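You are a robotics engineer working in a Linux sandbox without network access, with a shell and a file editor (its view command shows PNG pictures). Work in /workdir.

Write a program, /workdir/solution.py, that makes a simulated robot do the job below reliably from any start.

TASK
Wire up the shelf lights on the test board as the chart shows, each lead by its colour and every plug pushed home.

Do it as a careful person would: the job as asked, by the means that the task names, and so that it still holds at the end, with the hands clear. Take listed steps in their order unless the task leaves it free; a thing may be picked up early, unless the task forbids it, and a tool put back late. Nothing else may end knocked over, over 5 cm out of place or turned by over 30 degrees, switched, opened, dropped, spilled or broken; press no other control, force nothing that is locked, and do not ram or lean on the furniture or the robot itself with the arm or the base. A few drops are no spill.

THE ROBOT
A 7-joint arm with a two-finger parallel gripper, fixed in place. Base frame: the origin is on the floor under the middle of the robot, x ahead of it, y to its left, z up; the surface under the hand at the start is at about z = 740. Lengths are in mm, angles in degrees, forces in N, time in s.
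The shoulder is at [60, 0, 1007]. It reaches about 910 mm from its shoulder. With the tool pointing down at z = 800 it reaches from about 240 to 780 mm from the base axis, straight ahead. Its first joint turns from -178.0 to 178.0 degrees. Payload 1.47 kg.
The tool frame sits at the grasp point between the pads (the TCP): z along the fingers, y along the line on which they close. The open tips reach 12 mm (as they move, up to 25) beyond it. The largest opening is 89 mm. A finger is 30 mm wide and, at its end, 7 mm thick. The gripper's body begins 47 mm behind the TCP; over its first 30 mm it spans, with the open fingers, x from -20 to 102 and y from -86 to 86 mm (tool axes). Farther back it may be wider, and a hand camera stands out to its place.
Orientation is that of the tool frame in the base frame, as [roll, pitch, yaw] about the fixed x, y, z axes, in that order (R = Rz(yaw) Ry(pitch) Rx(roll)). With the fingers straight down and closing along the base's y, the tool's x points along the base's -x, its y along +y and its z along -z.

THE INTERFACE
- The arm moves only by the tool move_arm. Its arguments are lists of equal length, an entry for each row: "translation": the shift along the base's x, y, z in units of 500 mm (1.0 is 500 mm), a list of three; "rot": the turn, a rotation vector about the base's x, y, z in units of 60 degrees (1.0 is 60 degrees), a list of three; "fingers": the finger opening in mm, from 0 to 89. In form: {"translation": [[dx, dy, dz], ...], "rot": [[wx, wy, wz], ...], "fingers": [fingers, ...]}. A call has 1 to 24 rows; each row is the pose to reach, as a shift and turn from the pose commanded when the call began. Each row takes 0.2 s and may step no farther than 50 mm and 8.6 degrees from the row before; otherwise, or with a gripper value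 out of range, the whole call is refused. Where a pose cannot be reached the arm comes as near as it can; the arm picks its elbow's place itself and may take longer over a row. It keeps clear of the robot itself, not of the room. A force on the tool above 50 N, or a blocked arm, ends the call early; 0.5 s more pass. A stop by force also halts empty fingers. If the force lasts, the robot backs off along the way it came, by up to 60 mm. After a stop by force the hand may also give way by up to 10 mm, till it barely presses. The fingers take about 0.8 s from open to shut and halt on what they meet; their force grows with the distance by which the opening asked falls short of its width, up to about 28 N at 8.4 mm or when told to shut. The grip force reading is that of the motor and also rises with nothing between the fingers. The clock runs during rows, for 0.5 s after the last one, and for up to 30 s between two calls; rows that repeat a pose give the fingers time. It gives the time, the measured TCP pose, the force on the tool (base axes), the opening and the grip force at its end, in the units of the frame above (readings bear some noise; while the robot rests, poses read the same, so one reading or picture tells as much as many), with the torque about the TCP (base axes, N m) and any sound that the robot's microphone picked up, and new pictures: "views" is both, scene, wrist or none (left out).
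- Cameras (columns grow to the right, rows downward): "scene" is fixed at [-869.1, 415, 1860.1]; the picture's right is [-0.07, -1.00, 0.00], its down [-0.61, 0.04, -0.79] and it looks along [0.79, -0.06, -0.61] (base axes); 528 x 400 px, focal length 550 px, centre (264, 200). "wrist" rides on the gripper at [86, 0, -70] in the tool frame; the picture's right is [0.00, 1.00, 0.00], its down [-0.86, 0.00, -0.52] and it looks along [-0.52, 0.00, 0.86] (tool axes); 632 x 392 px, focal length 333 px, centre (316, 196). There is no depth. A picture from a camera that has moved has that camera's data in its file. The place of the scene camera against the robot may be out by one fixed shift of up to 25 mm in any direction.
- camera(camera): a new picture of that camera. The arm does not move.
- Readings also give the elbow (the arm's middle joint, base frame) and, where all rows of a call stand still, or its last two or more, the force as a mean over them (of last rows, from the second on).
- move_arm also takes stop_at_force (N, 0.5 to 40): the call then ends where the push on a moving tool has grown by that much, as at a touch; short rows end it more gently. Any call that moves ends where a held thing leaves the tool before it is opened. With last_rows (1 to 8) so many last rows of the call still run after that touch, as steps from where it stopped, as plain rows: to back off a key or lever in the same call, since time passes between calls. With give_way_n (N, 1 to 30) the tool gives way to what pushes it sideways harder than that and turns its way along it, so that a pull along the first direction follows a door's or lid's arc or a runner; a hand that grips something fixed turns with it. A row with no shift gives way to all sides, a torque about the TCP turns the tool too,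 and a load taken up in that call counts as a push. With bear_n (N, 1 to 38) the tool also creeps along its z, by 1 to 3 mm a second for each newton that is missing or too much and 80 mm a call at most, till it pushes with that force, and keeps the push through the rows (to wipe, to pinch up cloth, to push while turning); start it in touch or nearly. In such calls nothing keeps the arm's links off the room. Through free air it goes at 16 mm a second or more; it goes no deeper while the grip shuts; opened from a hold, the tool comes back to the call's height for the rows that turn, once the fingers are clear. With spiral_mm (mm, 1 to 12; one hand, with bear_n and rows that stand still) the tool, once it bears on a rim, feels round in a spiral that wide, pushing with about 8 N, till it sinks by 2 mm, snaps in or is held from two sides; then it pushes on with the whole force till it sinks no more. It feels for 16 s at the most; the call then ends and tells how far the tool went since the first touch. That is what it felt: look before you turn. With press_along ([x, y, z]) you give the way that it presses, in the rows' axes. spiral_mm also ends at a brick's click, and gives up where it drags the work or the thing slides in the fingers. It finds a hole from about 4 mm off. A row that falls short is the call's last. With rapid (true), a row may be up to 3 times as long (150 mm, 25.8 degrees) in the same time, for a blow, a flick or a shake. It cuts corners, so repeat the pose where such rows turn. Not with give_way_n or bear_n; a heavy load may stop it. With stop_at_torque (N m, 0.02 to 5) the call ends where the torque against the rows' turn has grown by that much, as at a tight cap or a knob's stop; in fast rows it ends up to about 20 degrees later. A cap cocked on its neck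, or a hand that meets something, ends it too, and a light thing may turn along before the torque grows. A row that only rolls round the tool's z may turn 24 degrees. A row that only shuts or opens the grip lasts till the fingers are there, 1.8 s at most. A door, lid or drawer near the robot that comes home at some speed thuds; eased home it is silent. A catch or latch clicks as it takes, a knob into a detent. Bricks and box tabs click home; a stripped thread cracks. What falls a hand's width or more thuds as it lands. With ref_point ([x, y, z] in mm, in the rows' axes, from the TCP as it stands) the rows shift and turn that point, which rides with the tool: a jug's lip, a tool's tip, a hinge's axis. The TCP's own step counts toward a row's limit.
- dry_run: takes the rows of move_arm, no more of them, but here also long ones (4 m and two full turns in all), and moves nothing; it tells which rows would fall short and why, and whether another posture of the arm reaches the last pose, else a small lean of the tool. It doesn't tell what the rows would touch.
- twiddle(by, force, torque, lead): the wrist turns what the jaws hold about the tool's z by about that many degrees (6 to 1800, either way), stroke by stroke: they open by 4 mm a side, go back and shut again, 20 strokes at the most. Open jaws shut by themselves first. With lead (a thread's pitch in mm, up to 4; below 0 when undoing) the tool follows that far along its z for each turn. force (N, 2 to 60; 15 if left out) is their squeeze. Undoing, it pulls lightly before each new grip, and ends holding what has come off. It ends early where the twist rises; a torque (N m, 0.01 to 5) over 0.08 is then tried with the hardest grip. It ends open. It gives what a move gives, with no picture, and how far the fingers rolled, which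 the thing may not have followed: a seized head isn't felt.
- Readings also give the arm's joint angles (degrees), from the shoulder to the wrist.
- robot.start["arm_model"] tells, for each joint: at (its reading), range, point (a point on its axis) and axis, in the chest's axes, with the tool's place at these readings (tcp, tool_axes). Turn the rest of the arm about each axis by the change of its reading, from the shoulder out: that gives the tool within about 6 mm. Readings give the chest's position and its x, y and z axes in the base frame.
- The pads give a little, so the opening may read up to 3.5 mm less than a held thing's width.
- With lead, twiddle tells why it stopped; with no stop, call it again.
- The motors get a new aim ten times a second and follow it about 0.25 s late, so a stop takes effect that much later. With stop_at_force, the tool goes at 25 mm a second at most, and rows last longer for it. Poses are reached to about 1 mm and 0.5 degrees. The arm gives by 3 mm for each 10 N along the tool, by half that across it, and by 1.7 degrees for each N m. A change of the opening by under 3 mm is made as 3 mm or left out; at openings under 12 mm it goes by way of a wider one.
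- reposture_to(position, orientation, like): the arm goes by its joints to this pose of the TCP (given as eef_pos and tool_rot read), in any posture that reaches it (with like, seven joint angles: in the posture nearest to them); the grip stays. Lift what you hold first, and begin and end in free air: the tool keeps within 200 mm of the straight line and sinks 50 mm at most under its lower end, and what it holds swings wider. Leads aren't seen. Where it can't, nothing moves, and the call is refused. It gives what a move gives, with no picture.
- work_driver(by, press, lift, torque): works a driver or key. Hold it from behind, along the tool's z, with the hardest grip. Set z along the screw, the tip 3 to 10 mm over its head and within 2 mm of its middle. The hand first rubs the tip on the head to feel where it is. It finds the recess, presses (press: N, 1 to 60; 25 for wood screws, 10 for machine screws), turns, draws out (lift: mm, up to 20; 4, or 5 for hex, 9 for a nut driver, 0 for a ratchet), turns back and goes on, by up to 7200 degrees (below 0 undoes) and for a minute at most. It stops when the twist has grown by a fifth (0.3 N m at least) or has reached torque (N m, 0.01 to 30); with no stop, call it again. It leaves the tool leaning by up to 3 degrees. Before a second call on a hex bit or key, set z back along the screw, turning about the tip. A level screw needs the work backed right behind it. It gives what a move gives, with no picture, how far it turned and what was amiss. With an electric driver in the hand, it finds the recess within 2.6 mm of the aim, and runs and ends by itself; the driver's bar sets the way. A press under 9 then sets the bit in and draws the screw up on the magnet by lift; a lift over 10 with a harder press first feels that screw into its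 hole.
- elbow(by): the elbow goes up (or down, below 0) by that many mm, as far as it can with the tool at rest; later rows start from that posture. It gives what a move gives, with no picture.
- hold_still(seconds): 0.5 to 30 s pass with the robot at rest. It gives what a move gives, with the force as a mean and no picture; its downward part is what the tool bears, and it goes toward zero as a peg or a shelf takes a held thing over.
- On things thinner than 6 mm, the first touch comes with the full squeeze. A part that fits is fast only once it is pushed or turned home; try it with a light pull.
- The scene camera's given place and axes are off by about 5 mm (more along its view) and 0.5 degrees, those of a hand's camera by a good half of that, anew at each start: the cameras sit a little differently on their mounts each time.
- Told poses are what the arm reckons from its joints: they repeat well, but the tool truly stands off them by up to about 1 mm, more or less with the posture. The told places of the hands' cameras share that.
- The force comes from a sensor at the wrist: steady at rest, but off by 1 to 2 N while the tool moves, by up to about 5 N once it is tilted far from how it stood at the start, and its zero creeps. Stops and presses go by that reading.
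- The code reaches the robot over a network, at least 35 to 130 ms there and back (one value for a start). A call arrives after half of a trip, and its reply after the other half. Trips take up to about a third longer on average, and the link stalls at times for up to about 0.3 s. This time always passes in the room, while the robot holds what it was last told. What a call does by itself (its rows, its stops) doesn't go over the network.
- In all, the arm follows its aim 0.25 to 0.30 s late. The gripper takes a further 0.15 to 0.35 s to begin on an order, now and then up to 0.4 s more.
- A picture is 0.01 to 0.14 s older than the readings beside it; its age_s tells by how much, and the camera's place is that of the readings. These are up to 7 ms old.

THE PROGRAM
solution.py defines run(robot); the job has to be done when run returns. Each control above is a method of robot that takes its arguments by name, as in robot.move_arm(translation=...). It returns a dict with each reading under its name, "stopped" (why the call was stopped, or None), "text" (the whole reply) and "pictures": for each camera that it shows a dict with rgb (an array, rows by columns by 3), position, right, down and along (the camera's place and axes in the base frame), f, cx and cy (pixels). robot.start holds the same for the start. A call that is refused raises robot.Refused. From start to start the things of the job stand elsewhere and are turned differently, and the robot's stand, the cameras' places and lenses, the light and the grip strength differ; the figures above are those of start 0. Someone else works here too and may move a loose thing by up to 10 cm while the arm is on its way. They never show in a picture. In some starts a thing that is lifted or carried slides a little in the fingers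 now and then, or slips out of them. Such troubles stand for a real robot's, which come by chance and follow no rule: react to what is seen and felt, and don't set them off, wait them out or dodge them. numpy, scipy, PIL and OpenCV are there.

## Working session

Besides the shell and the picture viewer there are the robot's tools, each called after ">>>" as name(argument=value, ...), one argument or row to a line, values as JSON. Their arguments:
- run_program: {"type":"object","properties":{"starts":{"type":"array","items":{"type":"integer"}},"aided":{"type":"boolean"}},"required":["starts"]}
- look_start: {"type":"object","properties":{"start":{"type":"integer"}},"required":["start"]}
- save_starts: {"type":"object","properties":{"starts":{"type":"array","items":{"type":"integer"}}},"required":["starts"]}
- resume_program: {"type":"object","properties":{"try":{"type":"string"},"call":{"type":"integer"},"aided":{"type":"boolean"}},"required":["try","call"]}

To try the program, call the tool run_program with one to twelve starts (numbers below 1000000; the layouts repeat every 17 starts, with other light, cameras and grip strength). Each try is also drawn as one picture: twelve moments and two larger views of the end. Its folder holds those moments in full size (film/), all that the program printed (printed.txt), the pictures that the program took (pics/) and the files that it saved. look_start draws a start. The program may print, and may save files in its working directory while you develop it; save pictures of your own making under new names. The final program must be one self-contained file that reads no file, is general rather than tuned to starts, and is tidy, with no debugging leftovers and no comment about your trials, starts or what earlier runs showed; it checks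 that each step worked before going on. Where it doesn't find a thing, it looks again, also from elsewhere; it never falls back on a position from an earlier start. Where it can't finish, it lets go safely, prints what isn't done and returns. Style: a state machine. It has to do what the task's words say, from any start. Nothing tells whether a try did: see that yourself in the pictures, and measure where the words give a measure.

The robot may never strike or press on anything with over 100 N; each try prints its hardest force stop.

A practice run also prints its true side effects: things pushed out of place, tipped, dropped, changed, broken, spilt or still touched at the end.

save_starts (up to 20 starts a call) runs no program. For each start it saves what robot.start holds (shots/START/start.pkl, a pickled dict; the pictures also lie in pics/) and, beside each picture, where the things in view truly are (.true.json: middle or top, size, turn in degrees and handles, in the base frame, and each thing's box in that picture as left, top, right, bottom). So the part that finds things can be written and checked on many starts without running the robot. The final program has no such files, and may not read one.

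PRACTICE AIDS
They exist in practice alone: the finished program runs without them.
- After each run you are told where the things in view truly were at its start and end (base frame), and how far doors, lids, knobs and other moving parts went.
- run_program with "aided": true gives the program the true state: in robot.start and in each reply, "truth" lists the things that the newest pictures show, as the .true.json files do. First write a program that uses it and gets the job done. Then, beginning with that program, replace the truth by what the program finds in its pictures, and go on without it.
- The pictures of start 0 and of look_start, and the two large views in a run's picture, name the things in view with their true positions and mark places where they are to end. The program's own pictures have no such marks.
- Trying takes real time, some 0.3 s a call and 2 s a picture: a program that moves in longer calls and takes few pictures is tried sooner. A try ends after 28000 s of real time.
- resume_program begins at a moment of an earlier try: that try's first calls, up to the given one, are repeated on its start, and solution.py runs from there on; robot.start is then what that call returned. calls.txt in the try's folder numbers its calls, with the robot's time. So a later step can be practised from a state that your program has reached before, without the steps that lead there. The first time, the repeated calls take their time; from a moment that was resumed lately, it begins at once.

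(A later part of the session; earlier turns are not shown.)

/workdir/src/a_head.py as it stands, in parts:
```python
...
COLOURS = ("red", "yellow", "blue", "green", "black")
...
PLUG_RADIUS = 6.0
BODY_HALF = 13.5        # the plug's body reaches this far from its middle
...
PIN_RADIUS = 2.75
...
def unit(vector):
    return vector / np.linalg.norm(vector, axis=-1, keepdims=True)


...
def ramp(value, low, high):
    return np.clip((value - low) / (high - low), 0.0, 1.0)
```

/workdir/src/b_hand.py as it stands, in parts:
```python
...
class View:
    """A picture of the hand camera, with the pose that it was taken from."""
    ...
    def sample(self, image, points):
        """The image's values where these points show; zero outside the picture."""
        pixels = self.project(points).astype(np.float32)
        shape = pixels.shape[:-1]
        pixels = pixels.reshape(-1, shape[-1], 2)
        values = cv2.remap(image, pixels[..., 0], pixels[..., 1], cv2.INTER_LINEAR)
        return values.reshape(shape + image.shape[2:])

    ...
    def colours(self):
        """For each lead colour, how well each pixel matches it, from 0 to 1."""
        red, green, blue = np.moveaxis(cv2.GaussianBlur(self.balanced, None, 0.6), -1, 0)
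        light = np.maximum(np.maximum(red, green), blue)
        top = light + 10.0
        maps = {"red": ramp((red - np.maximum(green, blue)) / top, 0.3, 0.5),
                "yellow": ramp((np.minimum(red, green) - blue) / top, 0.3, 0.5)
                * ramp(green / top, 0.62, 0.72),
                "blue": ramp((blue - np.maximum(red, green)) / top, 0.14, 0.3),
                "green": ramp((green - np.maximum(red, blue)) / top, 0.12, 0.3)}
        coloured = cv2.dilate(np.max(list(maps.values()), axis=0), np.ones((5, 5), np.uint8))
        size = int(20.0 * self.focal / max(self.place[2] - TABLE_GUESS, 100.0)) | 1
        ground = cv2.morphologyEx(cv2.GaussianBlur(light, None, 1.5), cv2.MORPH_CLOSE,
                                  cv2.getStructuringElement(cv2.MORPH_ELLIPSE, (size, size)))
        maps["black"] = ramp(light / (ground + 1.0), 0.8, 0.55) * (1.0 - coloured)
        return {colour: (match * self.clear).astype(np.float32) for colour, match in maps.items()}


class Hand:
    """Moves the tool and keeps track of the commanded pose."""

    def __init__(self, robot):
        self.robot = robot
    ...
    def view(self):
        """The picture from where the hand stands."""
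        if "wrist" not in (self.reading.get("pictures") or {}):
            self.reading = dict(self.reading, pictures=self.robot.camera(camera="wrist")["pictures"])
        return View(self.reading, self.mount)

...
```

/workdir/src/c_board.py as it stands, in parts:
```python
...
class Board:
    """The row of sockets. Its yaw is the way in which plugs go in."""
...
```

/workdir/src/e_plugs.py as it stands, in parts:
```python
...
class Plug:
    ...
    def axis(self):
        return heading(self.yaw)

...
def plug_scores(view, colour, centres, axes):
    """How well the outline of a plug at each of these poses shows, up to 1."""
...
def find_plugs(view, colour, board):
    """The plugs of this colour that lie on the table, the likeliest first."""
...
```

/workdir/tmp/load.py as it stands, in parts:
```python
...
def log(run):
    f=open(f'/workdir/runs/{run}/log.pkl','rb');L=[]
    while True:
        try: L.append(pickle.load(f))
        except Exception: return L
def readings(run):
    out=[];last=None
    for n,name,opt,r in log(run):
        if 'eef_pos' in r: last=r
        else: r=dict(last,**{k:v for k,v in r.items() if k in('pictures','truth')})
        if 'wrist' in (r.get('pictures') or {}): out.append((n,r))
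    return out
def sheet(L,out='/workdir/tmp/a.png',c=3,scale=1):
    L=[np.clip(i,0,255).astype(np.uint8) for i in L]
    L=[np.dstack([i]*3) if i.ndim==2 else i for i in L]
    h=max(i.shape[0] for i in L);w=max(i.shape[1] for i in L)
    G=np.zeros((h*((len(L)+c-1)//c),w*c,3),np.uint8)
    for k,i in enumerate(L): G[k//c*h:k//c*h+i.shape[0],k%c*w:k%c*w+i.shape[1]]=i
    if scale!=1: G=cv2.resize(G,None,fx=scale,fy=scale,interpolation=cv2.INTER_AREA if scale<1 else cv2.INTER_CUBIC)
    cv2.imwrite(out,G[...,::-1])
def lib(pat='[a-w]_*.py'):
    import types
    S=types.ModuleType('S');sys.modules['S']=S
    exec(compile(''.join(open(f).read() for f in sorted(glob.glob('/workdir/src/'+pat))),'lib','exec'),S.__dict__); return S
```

```bash
cd /workdir && cat src/c_board.py src/d_chart.py
```

```text
# --------------------------------------------------------------------------
# Finding the sockets
# --------------------------------------------------------------------------

@dataclass
class Board:
    """The row of sockets. Its yaw is the way in which plugs go in."""
    yaw: float
    distance: float         # of the modules' faces from the base's origin
    height: float           # of the sockets
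    offsets: np.ndarray     # of the sockets to the left, from left to right

    @property
    def inward(self):
        return heading(self.yaw)

    @property
    def left(self):
        return heading(self.yaw + 90.0)

    @property
    def table(self):
        return self.height - SOCKET_HEIGHT

    @property
    def middle(self):
        return (self.offsets[0] + self.offsets[-1]) / 2.0

    def point(self, offset, gap, height):
        """The point at this offset along the board, so far in front of it."""
        offset, gap = np.asarray(offset)[..., None], np.asarray(gap)[..., None]
        return offset * self.left + (self.distance - gap) * self.inward + height * UP

    def socket(self, index):
        return self.point(self.offsets[index], 0.0, self.height)

    def gap(self, points):
        return self.distance - points @ self.inward


def brassiness(rgb):
    red, green, blue = np.moveaxis(rgb, -1, 0)
    too_green = np.maximum(0.0, green - 0.9 * red)
    return (np.minimum(red, 1.35 * green) - blue - 2.0 * too_green) / (red + green + blue + 20.0)


def dark_spots(view):
    """Pixels that are darker than their surroundings, at several scales."""
    shade = np.log(view.rgb[..., 0] + 12.0)
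    spots = np.zeros(shade.shape, bool)
    for scale in (1.0, 2.0, 3.5):
        dip = cv2.GaussianBlur(shade, None, 2 * scale) - cv2.GaussianBlur(shade, None, scale)
        size = 2 * int(scale + 1) + 1
        spots |= (dip >= cv2.dilate(dip, np.ones((size, size), np.uint8))) & (dip > 0.07)
    return np.argwhere(spots)[:, ::-1].astype(float)


def centre_of_hole(view, point, yaw):
    """The pixel in the middle of the dark hole near this point of a face."""
    across, upward = np.meshgrid(*[np.arange(-5.0, 5.1, 0.25)] * 2)
    radius = np.hypot(across, upward)
    patch = across[..., None] * heading(yaw + 90.0) + upward[..., None] * UP
    for _ in range(6):
        red = view.sample(view.rgb, point + patch)[..., 0]
        hole, ring = red[radius < 1.5].mean(), np.median(red[abs(radius - 5.0) < 0.4])
        weight = ramp((ring - red) / max(ring - hole, 1.0), 0.25, 0.75) * ramp(radius, 5.0, 4.0)
        point = point + np.tensordot(weight, patch, 2) / (weight.sum() + 1e-6)
    return view.project(point)


def find_rings(view, height, yaws):
    """Pixels of brass rings round a dark hole, on upright faces at one of these yaws."""
    points = view.on_level(dark_spots(view), height)
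    points = points[np.linalg.norm(points - view.place, axis=1) < 600.0]
    if not len(points):
        return []
    around = np.radians(np.arange(0.0, 360.0, 22.5))
    scores = []
    for yaw in yaws:
        circle = np.outer(np.cos(around), heading(yaw + 90.0)) + np.outer(np.sin(around), UP)
        hole, ring, face = (view.sample(view.rgb, points[:, None] + radius * circle)
                            for radius in (1.2, 5.2, 9.5))
        brass = np.sort(brassiness(ring), axis=1)[:, 3]
        edge = np.sort(brassiness(ring) - brassiness(face), axis=1)[:, 4]
        dark = 1.0 - hole[..., 0].mean(axis=1) / (np.sort(ring[..., 0], axis=1)[:, 2] + 1.0)
        facing = unit(points - view.place) @ heading(yaw) > 0.12
        scores.append(facing * np.min([brass / 0.12, edge / 0.06, dark / 0.3], axis=0))
    scores = np.array(scores)
    chosen = []
    for index in np.argsort(-scores.max(axis=0)):
        if scores[:, index].max() < 1.0:
            break
        if all(np.linalg.norm(points[index] - points[other]) > 10.0 for other in chosen):
            chosen.append(index)
    return [centre_of_hole(view, points[i], yaws[scores[:, i].argmax()]) for i in chosen]


def group_offsets(offsets):
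    """Indices of offsets that lie close together, from left to right."""
    order = np.argsort(-offsets)
    return np.split(order, np.flatnonzero(np.diff(offsets[order]) < -18.0) + 1)


def rough_board(sightings, height):
    """The straight row that holds the most rings, and its sightings by socket."""
    points = np.array([view.on_level(pixel, height) for view, pixel in sightings])
    best = np.zeros(len(points), bool)
    for first, second in itertools.combinations(points, 2):
        if np.linalg.norm(first - second) > 40.0:
            near = abs((points - first) @ np.cross(unit(second - first), UP)) < 7.0
            best = near if near.sum() > best.sum() else best
    if best.sum() < 3:
        return None, []
    points, sightings = points[best], list(itertools.compress(sightings, best))
    middle = points.mean(axis=0)
    inward = np.cross(np.linalg.svd(points - middle)[2][0], UP)
    yaw = angle_of(inward * np.sign(inward @ middle))
    offsets = points @ heading(yaw + 90.0)
    groups = group_offsets(offsets)
    board = Board(yaw, middle @ heading(yaw), height,
                  np.array([np.median(offsets[group]) for group in groups]))
    return board, [[sightings[i] for i in group] for group in groups]


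def adjust_board(board, sightings):
    """Fit the row of sockets and the camera's mount to all sightings at once.
    Returns the board, the mount and the typical error in pixels."""
    views = {view for group in sightings for view, _ in group}

    def errors(values):
        for view in views:
            view.set_mount(values[:6])
        trial = Board(*values[6:9], values[9:])
        seen = [view.project(trial.socket(index)) - pixel
                for index, group in enumerate(sightings) for view, pixel in group]
        return np.concatenate(seen + [values[:3] / 4.0, values[3:6] / 0.6])

    fit = least_squares(errors, np.r_[np.zeros(6), board.yaw, board.distance, board.height,
                                      board.offsets], loss="soft_l1", f_scale=0.7)
    return Board(*fit.x[6:9], fit.x[9:]), fit.x[:6], np.median(abs(errors(fit.x)))


# --------------------------------------------------------------------------
# Reading the chart
# --------------------------------------------------------------------------

def strongest_peaks(image, count, apart):
    """(column, row, value) of the highest peaks that lie this far apart."""
    image, peaks = image.copy(), []
    for _ in range(count):
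        _, value, _, (column, row) = cv2.minMaxLoc(image)
        peaks.append((column, row, value))
        cv2.circle(image, (column, row), apart, 0.0, -1)
    return np.array(peaks)


def read_chart(view, board):
    """The lead colour for each socket, from left to right, or None.

    The chart draws the modules to scale, with a thick plug mark at each socket."""
    rows, columns = np.indices(view.clear.shape)
    gap = board.gap(view.on_level(np.dstack([columns, rows]), board.table + 150.0))
    behind = ((gap < -70.0) & (gap > -450.0)) * view.clear

    def marks(match):
        return cv2.GaussianBlur((match * behind).astype(np.float32), None, 3.5)

    found = {colour: strongest_peaks(marks(view.colours[colour]), 2, 12)
             for colour in COLOURS if colour != "black"}
    pixels = np.vstack(list(found.values()))[:, :2]
    middle = pixels.mean(axis=0)
    along, across = np.linalg.svd(pixels - middle)[2]
    if np.abs((pixels - middle) @ across).max() > 6.0:
        return None
    light = view.balanced.max(axis=-1)
    paper = cv2.dilate(cv2.GaussianBlur(light, None, 2.0), np.ones((41, 41), np.uint8))
    on_row = abs((np.dstack([columns, rows]) - middle) @ across) < 3.0
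    ink = ramp(light / paper, 0.5, 0.35) * view.colours["black"]
    found["black"] = strongest_peaks(marks(ink) * on_row, 2, 12)
    peaks = np.vstack([found[colour] for colour in COLOURS])
    if peaks[:, 2].min() < 0.4:
        return None
    order = np.argsort(-view.on_level(peaks[:, :2], board.table + 150.0) @ board.left)
    drawn, real = (peaks[order, :2] - middle) @ along, board.offsets - board.middle
    terms = np.column_stack([drawn, np.ones(len(drawn)), drawn * real])
    misfit = terms @ np.linalg.lstsq(terms, real, rcond=None)[0] - real
    return [COLOURS[index // 2] for index in order] if np.abs(misfit).max() < 15.0 else None
```

```bash
cd /workdir && cat src/e_plugs.py src/x_collect.py src/dev.py tmp/load.py tmp/t3.py tmp/t5.py tmp/grid.py
```

```text
# --------------------------------------------------------------------------
# Finding the plugs
# --------------------------------------------------------------------------

@dataclass
class Plug:
    """A plug as seen: its middle, and the way its pin points."""
    colour: str
    centre: np.ndarray
    yaw: float
    score: float = 0.0

    @property
    def axis(self):
        return heading(self.yaw)

    @property
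    def tail(self):
        return self.centre - PLUG_HALF * self.axis


def plug_scores(view, colour, centres, axes):
    """How well the outline of a plug at each of these poses shows, up to 1."""
    sight = unit(centres - view.place)
    aside = unit(np.cross(sight, axes))
    slant = np.sum(sight * axes, axis=-1, keepdims=True)
    skew = abs(slant) / np.sqrt(1.0 - slant ** 2)

    def values(image, spots):
        return view.sample(image, np.stack([centres + a * axes + b * aside for a, b in spots], -2))

    def edge(inside, outside):
        image = view.darkness if colour == "black" else view.colours[colour]
        contrast = np.tanh(2.0 * (values(image, inside) - values(image, outside)))
        return (contrast * values(view.clear, outside)).mean(axis=-1)

    def end(along, asides, way):
        step = way * (1.4 + 0.8 * skew)
        return edge([(along - step, b) for b in asides], [(along + step, b) for b in asides])

    body = (-10.0, -5.0, 0.0, 5.0, 10.0)
    neck = [-18.0 - 4.0 * skew - k for k in (0.0, 2.5, 5.0)]
    pin_root = BODY_HALF + skew * np.where(slant < 0.0, -PIN_RADIUS, PLUG_RADIUS)
    parts = [edge([(a, 4.6 * side) for a in body], [(a, 7.6 * side) for a in body]) for side in (-1, 1)]
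    parts += [end(pin_root, (-1.0, 0.0, 1.0), 1.0),
              end(BODY_HALF + 4.0 * skew, (-4.5, 4.5), 1.0),
              end(-BODY_HALF - 3.3 * skew, (-5.0, 5.0), -1.0),
              edge([(a, b) for a in neck for b in (-1.0, 1.0)], [(a, b) for a in neck for b in (-5.0, 5.0)])]
    fill = values(view.colours[colour], [(a, b) for a in body for b in (-4.0, -2.0, 2.0, 4.0)]).mean(axis=-1)
    return np.mean(parts, axis=0) * ramp(fill, 0.1, 0.55)


def best_pose(view, plug, turns, shifts, sides):
    """The plug that matches best among these turns and shifts of a given one."""
    turn, shift, side = (a.ravel() for a in np.meshgrid(turns, shifts, sides))
    yaws = plug.yaw + turn
    centres = plug.centre + shift[:, None] * heading(yaws) + side[:, None] * heading(yaws + 90.0)
    scores = plug_scores(view, plug.colour, centres, heading(yaws))
    best = scores.argmax()
    return Plug(plug.colour, centres[best], wrap(yaws[best]), float(scores[best]))


def steps(reach, step):
    return np.arange(-reach, reach + step / 2.0, step)


def find_plugs(view, colour, board):
    """The plugs of this colour that lie on the table, the likeliest first."""
    offsets = np.arange(board.offsets[-1] - 180.0, board.offsets[0] + 180.0, 1.5)
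    grid = board.point(*np.meshgrid(offsets, np.arange(0.0, TABLE_DEPTH + 20.0, 1.5)),
                       board.table + PLUG_RADIUS)
    thick = cv2.GaussianBlur(view.sample(view.colours[colour], grid), None, 2.7)
    plugs = []
    for column, row, value in strongest_peaks(thick, 24 if colour == "black" else 10, 8):
        if value < 0.45:
            break
        plug = Plug(colour, grid[int(row), int(column)], 0.0)
        plug = best_pose(view, plug, steps(176.0, 8.0), steps(9.0, 1.5), steps(6.0, 1.5))
        if plug.score > 0.3:
            plugs.append(best_pose(view, plug, steps(7.0, 1.0), steps(1.8, 0.3), steps(1.5, 0.3)))
    return distinct([plug for plug in plugs if plug.score > PLUG_MATCH])


def distinct(plugs):
    """The plugs without second sightings of the same one, the likeliest first."""
    def same(plug, other):
        apart = plug.centre - other.centre
        return abs(apart @ other.axis) < 30.0 and abs(apart @ np.cross(UP, other.axis)) < 9.0

    kept = []
    for plug in sorted(plugs, key=lambda plug: -plug.score):
        if not any(same(plug, other) for other in kept):
            kept.append(plug)
    return kept


def outward_gaze(hand, place, wanted, side=None):
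    bearing = hand.bearing(place)
    off = wrap(wanted - bearing)
    side = side or (1.0 if off >= 0 else -1.0)
    return bearing + side * max(side * off, 25.0)

def look_at_sockets(hand, board, offset, skew=None):
    camera = board.point(offset, 135.0, board.height + 170.0)
    if skew is None:
        gaze = outward_gaze(hand, camera + CAMERA_AHEAD * board.inward, board.yaw)
    else:
        gaze = hand.bearing(camera) + skew
    return hand.look_from(camera + CAMERA_AHEAD * heading(gaze) - CAMERA_ABOVE * UP, tool_axes(gaze + 180.0))

def run(robot):
    hand = Hand(robot)
    height = TABLE_GUESS + SOCKET_HEIGHT
    side = np.sign(hand.reading["joint angles"][6])
    b0 = hand.bearing(hand.place)
    sight = []
    for turn in (0, 30, -30, 60, -60):
        b = b0 + turn
        place = hand.shoulder + 400 * heading(b); place[2] = 1030
        view = hand.look_from(place, tool_axes(b + side * 30 + 180))
        sight += [(view, p) for p in find_rings(view, height, b + np.arange(-60, 61, 30))]
        board, groups = rough_board(sight, height)
        if len(groups) >= 4:
            break
    allsight = [s for g in groups for s in g]
    sight = []
    stations = []
    while True:
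        wanted = list(board.offsets) + list((board.offsets[1:] + board.offsets[:-1]) / 2)
        if len(board.offsets) < SOCKET_COUNT:
            wanted += [board.offsets[0] + 70, board.offsets[-1] - 70]
        wanted = [q for q in wanted if all(abs(q - s) > 105 for s in stations)]
        if not wanted: break
        q = min(wanted, key=lambda q: abs(q - hand.place @ board.left))
        stations.append(q)
        view = look_at_sockets(hand, board, q)
        new = [(view, p) for p in find_rings(view, height, [board.yaw])]
        sight += new; allsight += new
        board, groups = rough_board(allsight, height)
    side = np.sign(hand.reading["joint angles"][6])
    ahead = np.clip(hand.shoulder @ board.left, board.offsets[-1] + 150, board.offsets[0] - 150)
    for s in (side, -side):
        view = look_at_sockets(hand, board, ahead - s * 70, s * 65)
        sight += [(view, p) for p in find_rings(view, height, [board.yaw])]
    board, groups = rough_board(sight, height)
    board, hand.mount, err = adjust_board(board, groups)
    print(np.round([board.yaw, board.distance, board.height], 2), np.round(board.offsets, 1), [len(g) for g in groups], np.round(hand.mount, 2), round(err, 2))
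    _pickle.dump((board.__dict__, hand.mount), open('board.pkl', 'wb'))
    trace('chart')
    place = board.point(board.middle, 70, board.table + 350)
    hand.look_from(place, tool_axes(outward_gaze(hand, place, board.yaw) + 180, -30))
    trace('overview')
    for q in (260, 0, -260):
        hand.look_from(board.point(board.middle + q, 90, board.table + 200), tool_axes(board.yaw))
    trace('close')
    plugs = {}
    for t in robot.start['truth']:
        if t['name'].endswith('plug'): plugs.setdefault(t['name'], t)
    for name in ('green plug', 'black plug', 'yellow plug'):
        if name not in plugs: continue
        t = plugs[name]; yaw = board.yaw + wrap(2 * (t['yaw'] + 90 - board.yaw)) / 2
        hand.move(hand.within_reach(np.array(t['centre']) + 85 * UP - 20 * heading(yaw), tool_axes(yaw)), tool_axes(yaw), 60, settle=1, look=True)


# ---- development shim (not in the final program) ----
import pickle as _pickle, time as _time, traceback as _tb
_STD=('clock','eef_pos','tool_rot','ft_force','wrist_torque','width','grip_force','joint','elbow','chest')
class _Spy:
    def __init__(s,robot):
        s._r=robot; s.start=robot.start; s.Refused=robot.Refused; s.n=0
        s.f=open('log.pkl','wb'); s.t=open('trace.txt','w'); _pickle.dump((0,'start',{},robot.start),s.f)
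    def __getattr__(s,name):
        fn=getattr(s._r,name)
        def call(**k):
            r=fn(**k); s.n+=1
            opt={a:b for a,b in k.items() if a not in('translation','rot','fingers')}
            _pickle.dump((s.n,name,opt,r),s.f); s.f.flush()
            ex=[l[:110] for l in r.get('text','').split('\n') if not l.startswith(_STD)]
            print(s.n,name,r.get('clock'),r.get('eef_pos'),r.get('tool_rot'),'F',r.get('ft_force'),'w',r.get('width'),'J',[int(j) for j in r.get('joint angles',[])],opt,ex,file=s.t,flush=True)
            return r
        return call
_run=run
def run(robot):
    global _spy
    _spy=_Spy(robot)
    _run(_spy)
def trace(*a):
    print('   #',*a,file=_spy.t,flush=True)
import pickle,sys,numpy as np,cv2,glob,os
sys.path.insert(0,'/workdir')
def log(run):
    f=open(f'/workdir/runs/{run}/log.pkl','rb');L=[]
    while True:
        try: L.append(pickle.load(f))
        except Exception: return L
def readings(run):
    out=[];last=None
    for n,name,opt,r in log(run):
        if 'eef_pos' in r: last=r
        else: r=dict(last,**{k:v for k,v in r.items() if k in('pictures','truth')})
        if 'wrist' in (r.get('pictures') or {}): out.append((n,r))
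    return out
def sheet(L,out='/workdir/tmp/a.png',c=3,scale=1):
    L=[np.clip(i,0,255).astype(np.uint8) for i in L]
    L=[np.dstack([i]*3) if i.ndim==2 else i for i in L]
    h=max(i.shape[0] for i in L);w=max(i.shape[1] for i in L)
    G=np.zeros((h*((len(L)+c-1)//c),w*c,3),np.uint8)
    for k,i in enumerate(L): G[k//c*h:k//c*h+i.shape[0],k%c*w:k%c*w+i.shape[1]]=i
    if scale!=1: G=cv2.resize(G,None,fx=scale,fy=scale,interpolation=cv2.INTER_AREA if scale<1 else cv2.INTER_CUBIC)
    cv2.imwrite(out,G[...,::-1])
def lib(pat='[a-w]_*.py'):
    import types
    S=types.ModuleType('S');sys.modules['S']=S
    exec(compile(''.join(open(f).read() for f in sorted(glob.glob('/workdir/src/'+pat))),'lib','exec'),S.__dict__); return S
import sys,time;sys.path.insert(0,'/workdir/tmp')
from load import *
S=lib();E={};bad={};miss=[]
for s in (15,8,10,1,7):
    R=readings(f'006_start{s}'); b,m=pickle.load(open(f'runs/006_start{s}/board.pkl','rb')); B=S.Board(**b)
    T=[t for t in log(f'006_start{s}')[0][3]['truth'] if t['name'].endswith('plug')]
    for k,(n,r) in enumerate(R[-6:]):
        v=S.View(r,m);t0=time.time();got=[]
        for c in S.COLOURS:
            for p in S.find_plugs(v,c,B):
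                t=min([t for t in T if t['name'].startswith(c)],key=lambda t:np.linalg.norm(p.centre[:2]-t['centre'][:2]))
                d=p.centre-t['centre'];e=[d@p.axis,d@S.heading(p.yaw+90),S.wrap(p.yaw-t['yaw']-90)]
                if np.hypot(*e[:2])>4 or abs(e[2])>8: bad.setdefault(c,[]).append((round(p.score,2),s,k,*v.project(p.centre).astype(int).tolist(),int(np.hypot(*e[:2]))))
                else: E.setdefault((c,k>=3),[]).append(e+[p.score]);got.append(t)
        for t in T:
            c=np.array(t['centre']);ax=S.heading(t['yaw']+90)
            if t not in got and v.sample(v.clear,c+np.array([-30,-15,0,15,25])[:,None]*ax).min()>.9: miss.append((s,k,t['name'][:-5],*v.project(c).astype(int).tolist()))
for k,e in sorted(E.items()): e=np.array(e);print(k,len(e),e.mean(0).round(2),e.std(0).round(2),'min',np.sort(e[:,3])[:3].round(2))
for c,b in bad.items(): print(c,len(b),sorted(b)[::-1][:6])
print('miss',miss[:10],time.time()-t0)
import sys,time;sys.path.insert(0,'/workdir/tmp')
from load import *
S=lib();bad=[]
for s in (15,8,10,1,7):
    R=readings(f'006_start{s}'); b,m=pickle.load(open(f'runs/006_start{s}/board.pkl','rb')); B=S.Board(**b)
    print(''.join(c[2] for c in S.read_chart(S.View(R[-7][1],m),B) or []),end=' ')
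    T=[t for t in log(f'006_start{s}')[0][3]['truth'] if t['name']=='black plug']
    for k,(n,r) in enumerate(R[-6:]):
        v=S.View(r,m)
        for p in S.find_plugs(v,'black',B):
            if min(np.linalg.norm(p.centre[:2]-t['centre'][:2]) for t in T)>4:
                a,bb=np.meshgrid(np.arange(36,-44,-1/2.5),np.arange(18,-18,-1/2.5),indexing='ij')
                im=v.sample(v.rgb,p.centre+a[...,None]*p.axis+bb[...,None]*np.cross(S.UP,p.axis))*1.5
                im=im.clip(0,255).astype(np.uint8);cv2.putText(im,'%.2f'%p.score,(2,14),0,.5,(255,0,255),1);bad.append((p.score,im))
sheet([i for s,i in sorted(bad,key=lambda x:-x[0])[:32]],c=16)
import sys,numpy as np
from PIL import Image, ImageDraw
def grid(files,out,c=3,scale=1):
    L=[]
    for f in files:
        im=Image.open(f).convert('RGB')
        if scale!=1: im=im.resize((int(im.width*scale),int(im.height*scale)),Image.LANCZOS)
        ImageDraw.Draw(im).text((3,3),'/'.join(f.split('/')[-3:]),fill=(255,0,255)); L.append(im)
    w=max(i.width for i in L);h=max(i.height for i in L)
    G=Image.new('RGB',(w*c,h*((len(L)+c-1)//c)))
    for k,i in enumerate(L): G.paste(i,(k%c*w,k//c*h))
    G.save(out)
if __name__=='__main__': grid(sys.argv[4:],sys.argv[1],int(sys.argv[2]),float(sys.argv[3]))
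```

```bash
cd /workdir && ls runs runs/006_start8 runs/006_start8/pics && python tmp/t3.py && python - <<'E'
import sys;sys.path.insert(0,'tmp')
from load import *
L=[]
for s in (15,8,10):
    R=readings(f'006_start{s}')
    L+=[r['pictures']['wrist']['rgb'] for n,r in R[-6:-3]]
sheet(L,c=3,scale=0.9)
E
```

```text
runs:
002_start1
003_start0
004_start0
005_start3
005_start4
005_start7
006_start1
006_start10
006_start15
006_start7
006_start8

runs/006_start8:
board.pkl
calls.txt
film
film.png
log.pkl
pics
printed.txt
solution.py
trace.txt

runs/006_start8/pics:
000_scene.json
000_scene.png
000_wrist.json
000_wrist.png
002_wrist.json
002_wrist.png
004_wrist.json
004_wrist.png
006_wrist.json
006_wrist.png
009_wrist.json
009_wrist.png
012_wrist.json
012_wrist.png
014_wrist.json
014_wrist.png
016_wrist.json
016_wrist.png
019_wrist.json
019_wrist.png
022_wrist.json
022_wrist.png
025_wrist.json
025_wrist.png
027_wrist.json
027_wrist.png
030_wrist.json
030_wrist.png
033_wrist.json
033_wrist.png
034_wrist.json
034_wrist.png
036_wrist.json
036_wrist.png
037_wrist.json
037_wrist.png
('black', False) 18 [-0.21 -0.21  0.17  0.98] [0.86 0.82 1.07 0.02] min [0.9  0.95 0.96]
('black', True) 7 [-0.27 -0.31 -0.71  0.94] [1.07 0.58 1.03 0.06] min [0.83 0.88 0.96]
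('blue', False) 21 [-1.41 -0.22  0.43  0.95] [0.71 0.7  0.85 0.01] min [0.92 0.93 0.93]
('blue', True) 10 [-0.98 -0.18 -1.    0.87] [0.79 0.62 1.73 0.13] min [0.61 0.63 0.83]
('green', False) 14 [-0.51 -0.63 -0.43  0.94] [0.73 0.74 1.24 0.08] min [0.64 0.95 0.95]
('green', True) 11 [-0.91 -0.28 -0.27  0.95] [0.69 0.53 0.62 0.03] min [0.87 0.96 0.96]
('red', False) 19 [-0.74 -0.26 -0.11  0.94] [0.72 0.69 0.72 0.07] min [0.66 0.91 0.93]
('red', True) 7 [-0.73 -0.32 -0.43  0.93] [0.99 0.52 1.29 0.06] min [0.79 0.9  0.95]
('yellow', False) 12 [-0.91 -0.3  -0.42  0.9 ] [0.81 0.53 1.26 0.1 ] min [0.61 0.77 0.92]
('yellow', True) 11 [-1.25 -0.4   0.09  0.95] [0.77 0.54 0.51 0.01] min [0.92 0.94 0.94]
red 4 [(0.54, 15, 0, 394, 292, 175), (0.52, 10, 1, 260, 295, 175), (0.52, 7, 4, 30, 172, 19), (0.46, 10, 4, 314, 369, 171)]
black 100 [(0.97, 15, 3, 55, 179, 5), (0.85, 10, 4, 327, 146, 7), (0.82, 15, 4, 329, 146, 6), (0.81, 7, 4, 326, 139, 7), (0.78, 7, 3, 327, 160, 302), (0.77, 15, 5, 119, 171, 507)]
miss [(15, 1, 'black', 414, 69), (15, 3, 'black', 50, 183), (15, 4, 'black', 315, 145), (10, 4, 'black', 313, 151), (7, 4, 'black', 311, 141)] 0.5929315090179443
```

View /workdir/tmp/a.png

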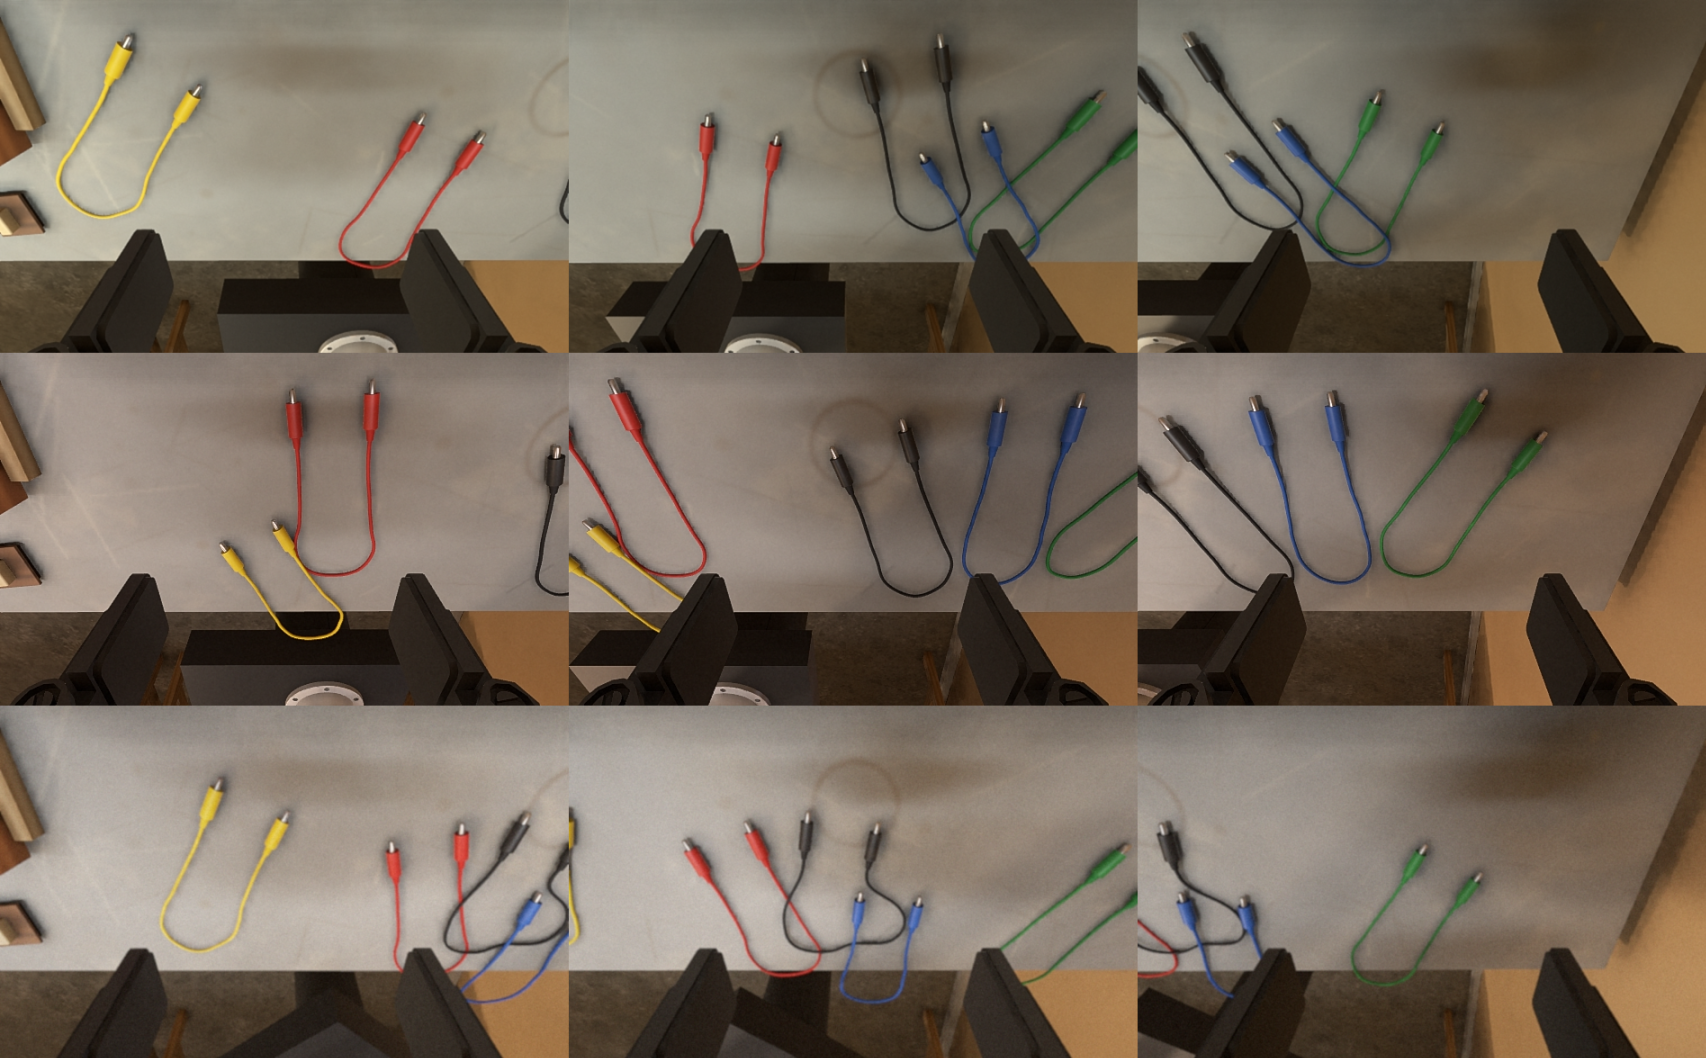

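```bash
cd /workdir && python - <<'E'
import sys;sys.path.insert(0,'tmp')
from load import *
S=lib();L=[]
for s in (15,8,10,1,7):
    R=readings(f'006_start{s}'); b,m=pickle.load(open(f'runs/006_start{s}/board.pkl','rb')); B=S.Board(**b)
    v=S.View(R[-2][1],m)
    L.append(np.clip(v.rgb[80:220,250:390]*1.6,0,255))
for s in (15,8,10,1,7):
    R=readings(f'006_start{s}'); b,m=pickle.load(open(f'runs/006_start{s}/board.pkl','rb')); B=S.Board(**b)
    v=S.View(R[-2][1],m)
    L.append(v.colours['black'][80:220,250:390]*255)
    print(np.round(v.rgb[145,290:345:3].mean(-1)).astype(int))
sheet(L,c=5,scale=2.2)
E
```

```text
[93 89 84 76 71 47 51 68 53 43 29 26 23 50 19 29 46 53 60]
[88 82 74 72 40 66 52 46 29 23 22 30 19 29 47 59 61 65 67]
[103  93  81  77  75  44  56  69  57  43  30  29  45  30  31  45  51  58
  71]
[94 95 88 87 81 70 64 70 33 37 49 46 38 34 31 35 20 20 32]
[72 64 62 56 31 39 50 45 33 25 23 19 23 21 25 33 37 43 52]
```

View /workdir/tmp/a.png

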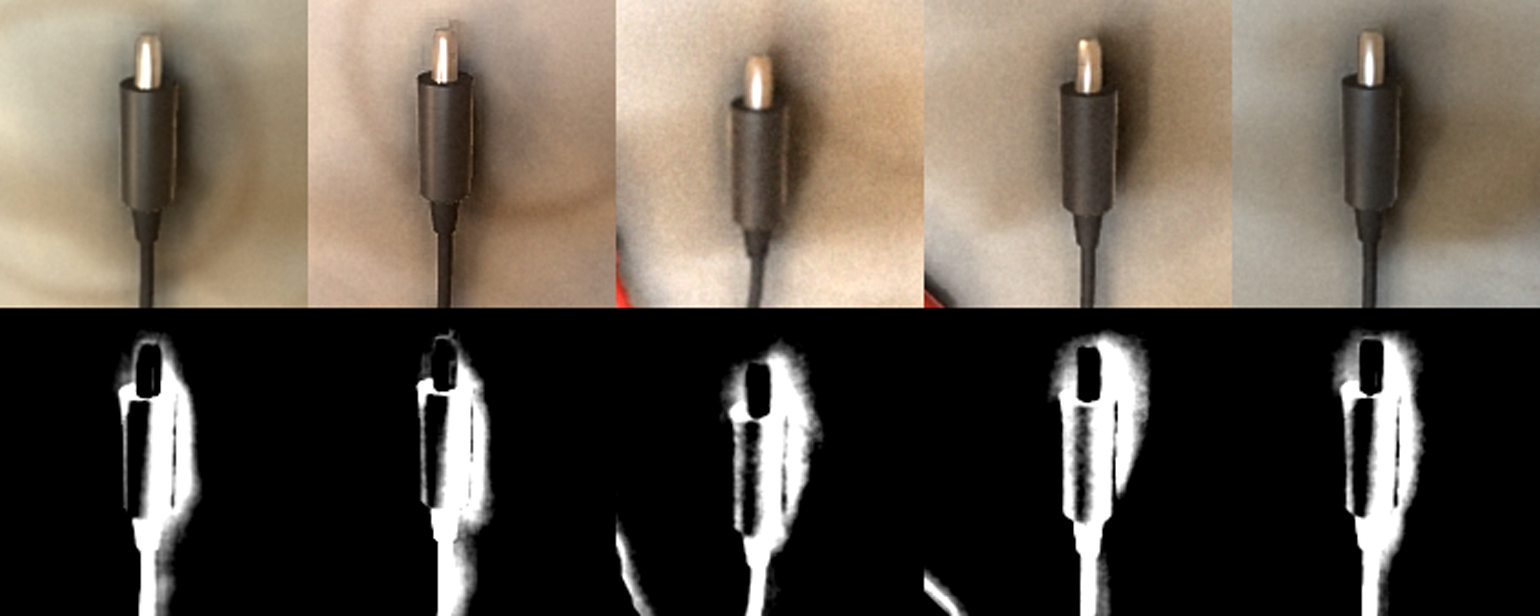

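```bash
cd /workdir && python - <<'E'
import re
s=open('src/e_plugs.py').read()
old=s[s.index('def plug_scores'):s.index('def best_pose')]
new='''def plug_scores(view, colour, centres, axes):
    """How well the outline of a plug at each of these poses shows, up to 1."""
    sight = unit(centres - view.place)
    aside = unit(np.cross(sight, axes))
    slant = np.sum(sight * axes, axis=-1, keepdims=True)
    skew = abs(slant) / np.sqrt(1.0 - slant ** 2)
    image = view.darkness if colour == "black" else view.colours[colour]

    def values(image, spots):
        return view.sample(image, np.stack([centres + a * axes + b * aside for a, b in spots], -2))

    def edge(inside, outside):
        contrast = np.tanh(2.0 * (values(image, inside) - values(image, outside)))
        return (contrast * values(view.clear, outside)).mean(axis=-1)

    def side(alongs, inner, outer):
        return edge([(a, inner) for a in alongs], [(a, outer) for a in alongs])

    def end(along, asides, way):
        step = way * (1.4 + 0.8 * skew)
        return edge([(along - step, b) for b in asides], [(along + step, b) for b in asides])

    body = (-10.0, -5.0, 0.0, 5.0, 10.0)
    neck = [-18.0 - 4.0 * skew - k for k in (0.0, 2.5, 5.0)]
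    root = BODY_HALF + skew * np.where(slant < 0.0, -PIN_RADIUS, PLUG_RADIUS)
    flanks = [side(body, 4.6 * way, 7.6 * way) for way in (-1, 1)]
    throat = [side(neck, way, 5.0 * way) for way in (-1, 1)]
    ends = [end(root, (-1.0, 0.0, 1.0), 1.0), end(BODY_HALF + 4.0 * skew, (-4.5, 4.5), 1.0),
            end(-BODY_HALF - 3.3 * skew, (-5.0, 5.0), -1.0)]
    fill = values(view.colours[colour], [(a, b) for a in body for b in (-4.0, -2.0, 2.0, 4.0)]).mean(axis=-1)
    if colour != "black":
        return np.mean(flanks + ends + [np.mean(throat, axis=0)], axis=0) * ramp(fill, 0.1, 0.55)
    # A shadow is as dark as a black body, so the bright pin has to show as well.
    pin = [root + k for k in (2.0, 3.5, 5.0)]
    glint = values(image, [(a, b) for a in pin for b in (-1.2, 0.0, 1.2)]).reshape(-1, 3, 3).min(axis=-1)
    shine = [np.tanh(2.0 * (values(image, [(a, 4.2 * way) for a in pin]) - glint)).mean(axis=-1) for way in (-1, 1)]
    tint = values(view.tint, [(a, b) for a in body for b in (-7.0, -3.0, 3.0, 7.0)]).mean(axis=-1)
    global DBG
    DBG = np.array(flanks + throat + ends + shine + [fill, tint]).T
    parts = [np.max(flanks, axis=0), np.mean(flanks, axis=0), np.mean(throat, axis=0), np.min(shine, axis=0)] + ends
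    return np.mean(parts, axis=0) * ramp(fill, 0.1, 0.4) * ramp(tint, 0.4, 0.15)


'''
open('src/e_plugs.py','w').write(s.replace(old,new))
s=open('src/b_hand.py').read()
s=s.replace('''        return {colour: (match * self.clear).astype(np.float32) for colour, match in maps.items()}
''','''        return {colour: (match * self.clear).astype(np.float32) for colour, match in maps.items()}

    @cached_property
    def tint(self):
        """How well each pixel matches any of the bright lead colours."""
        return np.max([self.colours[colour] for colour in COLOURS if colour != "black"], axis=0)
''')
open('src/b_hand.py','w').write(s)
E
cat > tmp/t6.py <<'E'
import sys,time;sys.path.insert(0,'/workdir/tmp')
from load import *
S=lib();G=[];F=[]
np.set_printoptions(precision=2,suppress=True,linewidth=200)
for s in (15,8,10,1,7):
    R=readings(f'006_start{s}'); b,m=pickle.load(open(f'runs/006_start{s}/board.pkl','rb')); B=S.Board(**b)
    T=[t for t in log(f'006_start{s}')[0][3]['truth'] if t['name']=='black plug']
    for k,(n,r) in enumerate(R[-6:]):
        v=S.View(r,m)
        for p in S.find_plugs(v,'black',B):
            S.plug_scores(v,'black',p.centre[None],p.axis[None])
            d=min(np.linalg.norm(p.centre[:2]-t['centre'][:2]) for t in T)
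            (G if d<4 else F).append(np.r_[p.score,S.DBG[0],d,s,k])
G=np.array(G);F=np.array(F);print(len(G),len(F))
print(np.percentile(G,[0,10,50],axis=0));print(F[np.argsort(-F[:,0])][:10])
E
python tmp/t6.py; python tmp/t3.py | grep -E "black|miss"
```

```text
29 121
[[ 0.82  0.78 -0.23  0.98  0.55  0.91  0.85  0.79  0.21  0.96  0.52  0.    0.36  1.    0.  ]
 [ 0.89  0.94  0.56  1.    0.95  0.97  0.93  0.84  0.94  0.97  0.55  0.    0.49  1.    0.  ]
 [ 0.99  0.99  0.99  1.    1.    0.99  1.    0.99  1.    1.    0.75  0.    0.98  8.    1.  ]]
[[  0.72   0.18   0.94   0.     1.     0.96   0.84   0.48   0.81   0.77   0.53   0.09  93.95  10.     4.  ]
 [  0.68   1.    -0.01   0.99   1.     0.84   0.26   0.5    0.71   0.99   0.41   0.15 154.38  15.     3.  ]
 [  0.68   1.     0.     0.84   0.93   0.82   0.27   0.33   0.96   1.     0.4    0.04 148.27   1.     2.  ]
 [  0.68   0.89   0.36   0.49   0.98   0.98   0.6    0.47   0.43   0.62   0.48   0.1  247.31   1.     3.  ]
 [  0.67   0.72   0.9    0.73   0.96   0.83   0.56   0.21   0.57   0.52   0.51   0.   400.56   7.     5.  ]
 [  0.66   0.57   0.7    0.93   0.94   0.59   0.64   0.15   1.     0.98   0.73   0.    18.86  15.     3.  ]
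 [  0.65   0.86   0.68  -0.16   0.27   0.8    0.81   0.79   0.8    0.9    0.39   0.16  75.3   10.     4.  ]
 [  0.65   1.     0.66  -0.95   0.36   0.8    0.68   0.52   1.     1.     0.68   0.    20.09  15.     2.  ]
 [  0.64   0.89   0.     1.     0.     0.99   0.49   0.2    0.99   1.     0.4    0.     7.01   8.     2.  ]
 [  0.64   0.09   0.94   0.99   1.     0.99   0.99   0.15  -0.1    0.96   0.52   0.   126.53  10.     2.  ]]
('black', False) 18 [-0.5  -0.28  0.17  0.99] [0.95 0.81 1.17 0.01] min [0.94 0.96 0.97]
('black', True) 11 [ 0.19 -0.16 -0.27  0.93] [0.94 0.69 1.81 0.06] min [0.82 0.83 0.89]
black 121 [(0.72, 10, 4, 491, 275, 93), (0.68, 15, 3, 269, 322, 154), (0.68, 1, 3, 339, 105, 247), (0.68, 1, 2, 6, 246, 148), (0.67, 7, 5, 63, 47, 400), (0.66, 15, 3, 35, 264, 18)]
miss [(15, 1, 'black', 414, 69)] 0.7903099060058594
```

```bash
cd /workdir && python - <<'E'
import sys;sys.path.insert(0,'tmp')
from load import *
import pickle
L=pickle.load(open('runs/004_start0/log.pkl','rb'))
I=[r['pictures']['wrist']['rgb'] for r in L if 'wrist' in (r.get('pictures') or {})]
print(len(I))
for r in L[-6:]: print([l for l in r['text'].split('\n') if not l.startswith(('joint','elbow','chest','wrist_t'))])
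R=readings('006_start8')
sheet(I[-5:]+[R[4][1]['pictures']['wrist']['rgb']],c=3,scale=0.9)
E
cat runs/004_start0/solution.py | tail -40
```

```text
13
['clock: 17.9', 'eef_pos: [418.8, 413.1, 803.8]', 'tool_rot: [-180.0, 0.3, 44.7]', 'ft_force: [1.1, -0.6, 0.4]', 'width: 12.4', 'grip_force: 27.7', "stopped in row 1: the force on the tool changed by as much as was asked; the commanded pose now lies on the row's line, as far along as the tool got"]
['clock: 21.0', 'eef_pos: [427.4, 420.5, 803.9]', 'tool_rot: [179.8, 3.9, 44.9]', 'ft_force: [0.3, -0.5, -0.6]', 'mean force: [-8.13, -9.92, 3.42]', 'width: 12.4', 'grip_force: 28.3', 'the tool went since the first touch: [7.5, 7.0, -0.3]', 'heard: snap', 'stopped in row 3: it sank and bears again, or is held from two sides; the commanded pose is now the measured one']
['clock: 22.2', 'eef_pos: [427.4, 420.5, 803.9]', 'tool_rot: [179.8, 3.9, 44.9]', 'ft_force: [0.0, -0.3, 0.0]', 'mean force: [-0.16, -0.53, 0.09]', 'width: 24.0', 'grip_force: 0.0']
['clock: 23.4', 'eef_pos: [399.6, 392.6, 844.0]', 'tool_rot: [179.8, 3.8, 44.9]', 'ft_force: [-0.1, -0.5, -0.2]', 'width: 24.0', 'grip_force: 0.2']
['clock: 25.4', 'eef_pos: [415.4, 410.9, 912.8]', 'tool_rot: [179.9, -39.6, 45.1]', 'ft_force: [0.0, -0.2, -0.2]', 'width: 80.0', 'grip_force: 0.0']
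['clock: 27.4', 'eef_pos: [416.0, 411.1, 913.2]', 'tool_rot: [179.7, -59.7, 45.3]', 'ft_force: [-0.3, 0.0, 0.2]', 'width: 80.0', 'grip_force: 0.1']
        e=np.array(r['eef_pos'])-s.p; er=Rot.from_matrix(rotm(r)@s.R.T).as_rotvec(degrees=True)
        print(len(s.log),tag,'t',r['clock'],'err',np.round(s.R.T@e,1),np.round(s.R.T@er,1),'F',np.round(s.R.T@r['ft_force'],1),'w',r['width'],r['grip_force'],'j7',r['joint angles'][6],ex,flush=True)
        pickle.dump(s.log,open('log.pkl','wb'))
    def go(s, p=None, R=None, w=None, step=40, hold=0, tag='', **k):
        p=s.p if p is None else np.array(p,float); R=s.R if R is None else R; w=s.w if w is None else w
        d=p-s.p; rv=Rot.from_matrix(R@s.R.T).as_rotvec(degrees=True)
        n=int(max(1,np.ceil(np.linalg.norm(d)/step),np.ceil(np.linalg.norm(rv)/8)))
        f=[(i+1)/n for i in range(n)]+[1]*hold
        r=s.r.move_arm(translation=[list(d*i/500) for i in f], rot=[list(rv*i/60) for i in f], fingers=[w]*len(f), **k)
        s.p,s.R,s.w=p,R,w
        s.note(r,tag)
        if r['stopped'] or 'bear_n' in k: s.sync()
        return r
def run(robot):
    a=A(robot)
    yaw=44.98; n=heading(yaw); t=heading(yaw+90)
    S=614.1*n-2.93*t+783.3*UP
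    a.go(R=down(90),w=30)
    P=np.array([412,336,746.])-4*heading(36)
    a.go(P+200*UP,down(36),views='wrist')
    a.go(hold=3,tag='hold')
    a.go(P+80*UP,views='wrist',hold=2,w=22)
    a.go(P+27*UP,views='wrist',hold=2)
    a.go(P+12*UP,stop_at_force=3,tag='table')
    print(a.p)
    z=a.p[2]+1.5
    a.go([P[0],P[1],z],hold=1)
    a.go(w=0,views='both',tag='grip')
    h=z-746
    a.go(a.p+50*UP,views='wrist')
    a.go(S+h*UP-60*n,down(yaw),views='both',hold=2)
    a.go(S+h*UP-32*n,views='wrist',hold=2)
    a.go(S+h*UP-15*n,stop_at_force=4,views='wrist',tag='touch')
    print((a.p-S)@n)
    a.go(hold=2,bear_n=30,spiral_mm=4,press_along=list(n),views='both',tag='spiral')
    print((a.p-S)@n,(a.p-S)@t,a.p[2]-S[2]-h)
    a.go(w=24,views='wrist')
    a.go(a.p+40*UP-40*n,views='wrist')
    a.go(S+130*UP-30*n,down(yaw,40),w=80,views='both')
    a.go(S+130*UP-30*n,down(yaw,60),w=80,views='both')
```

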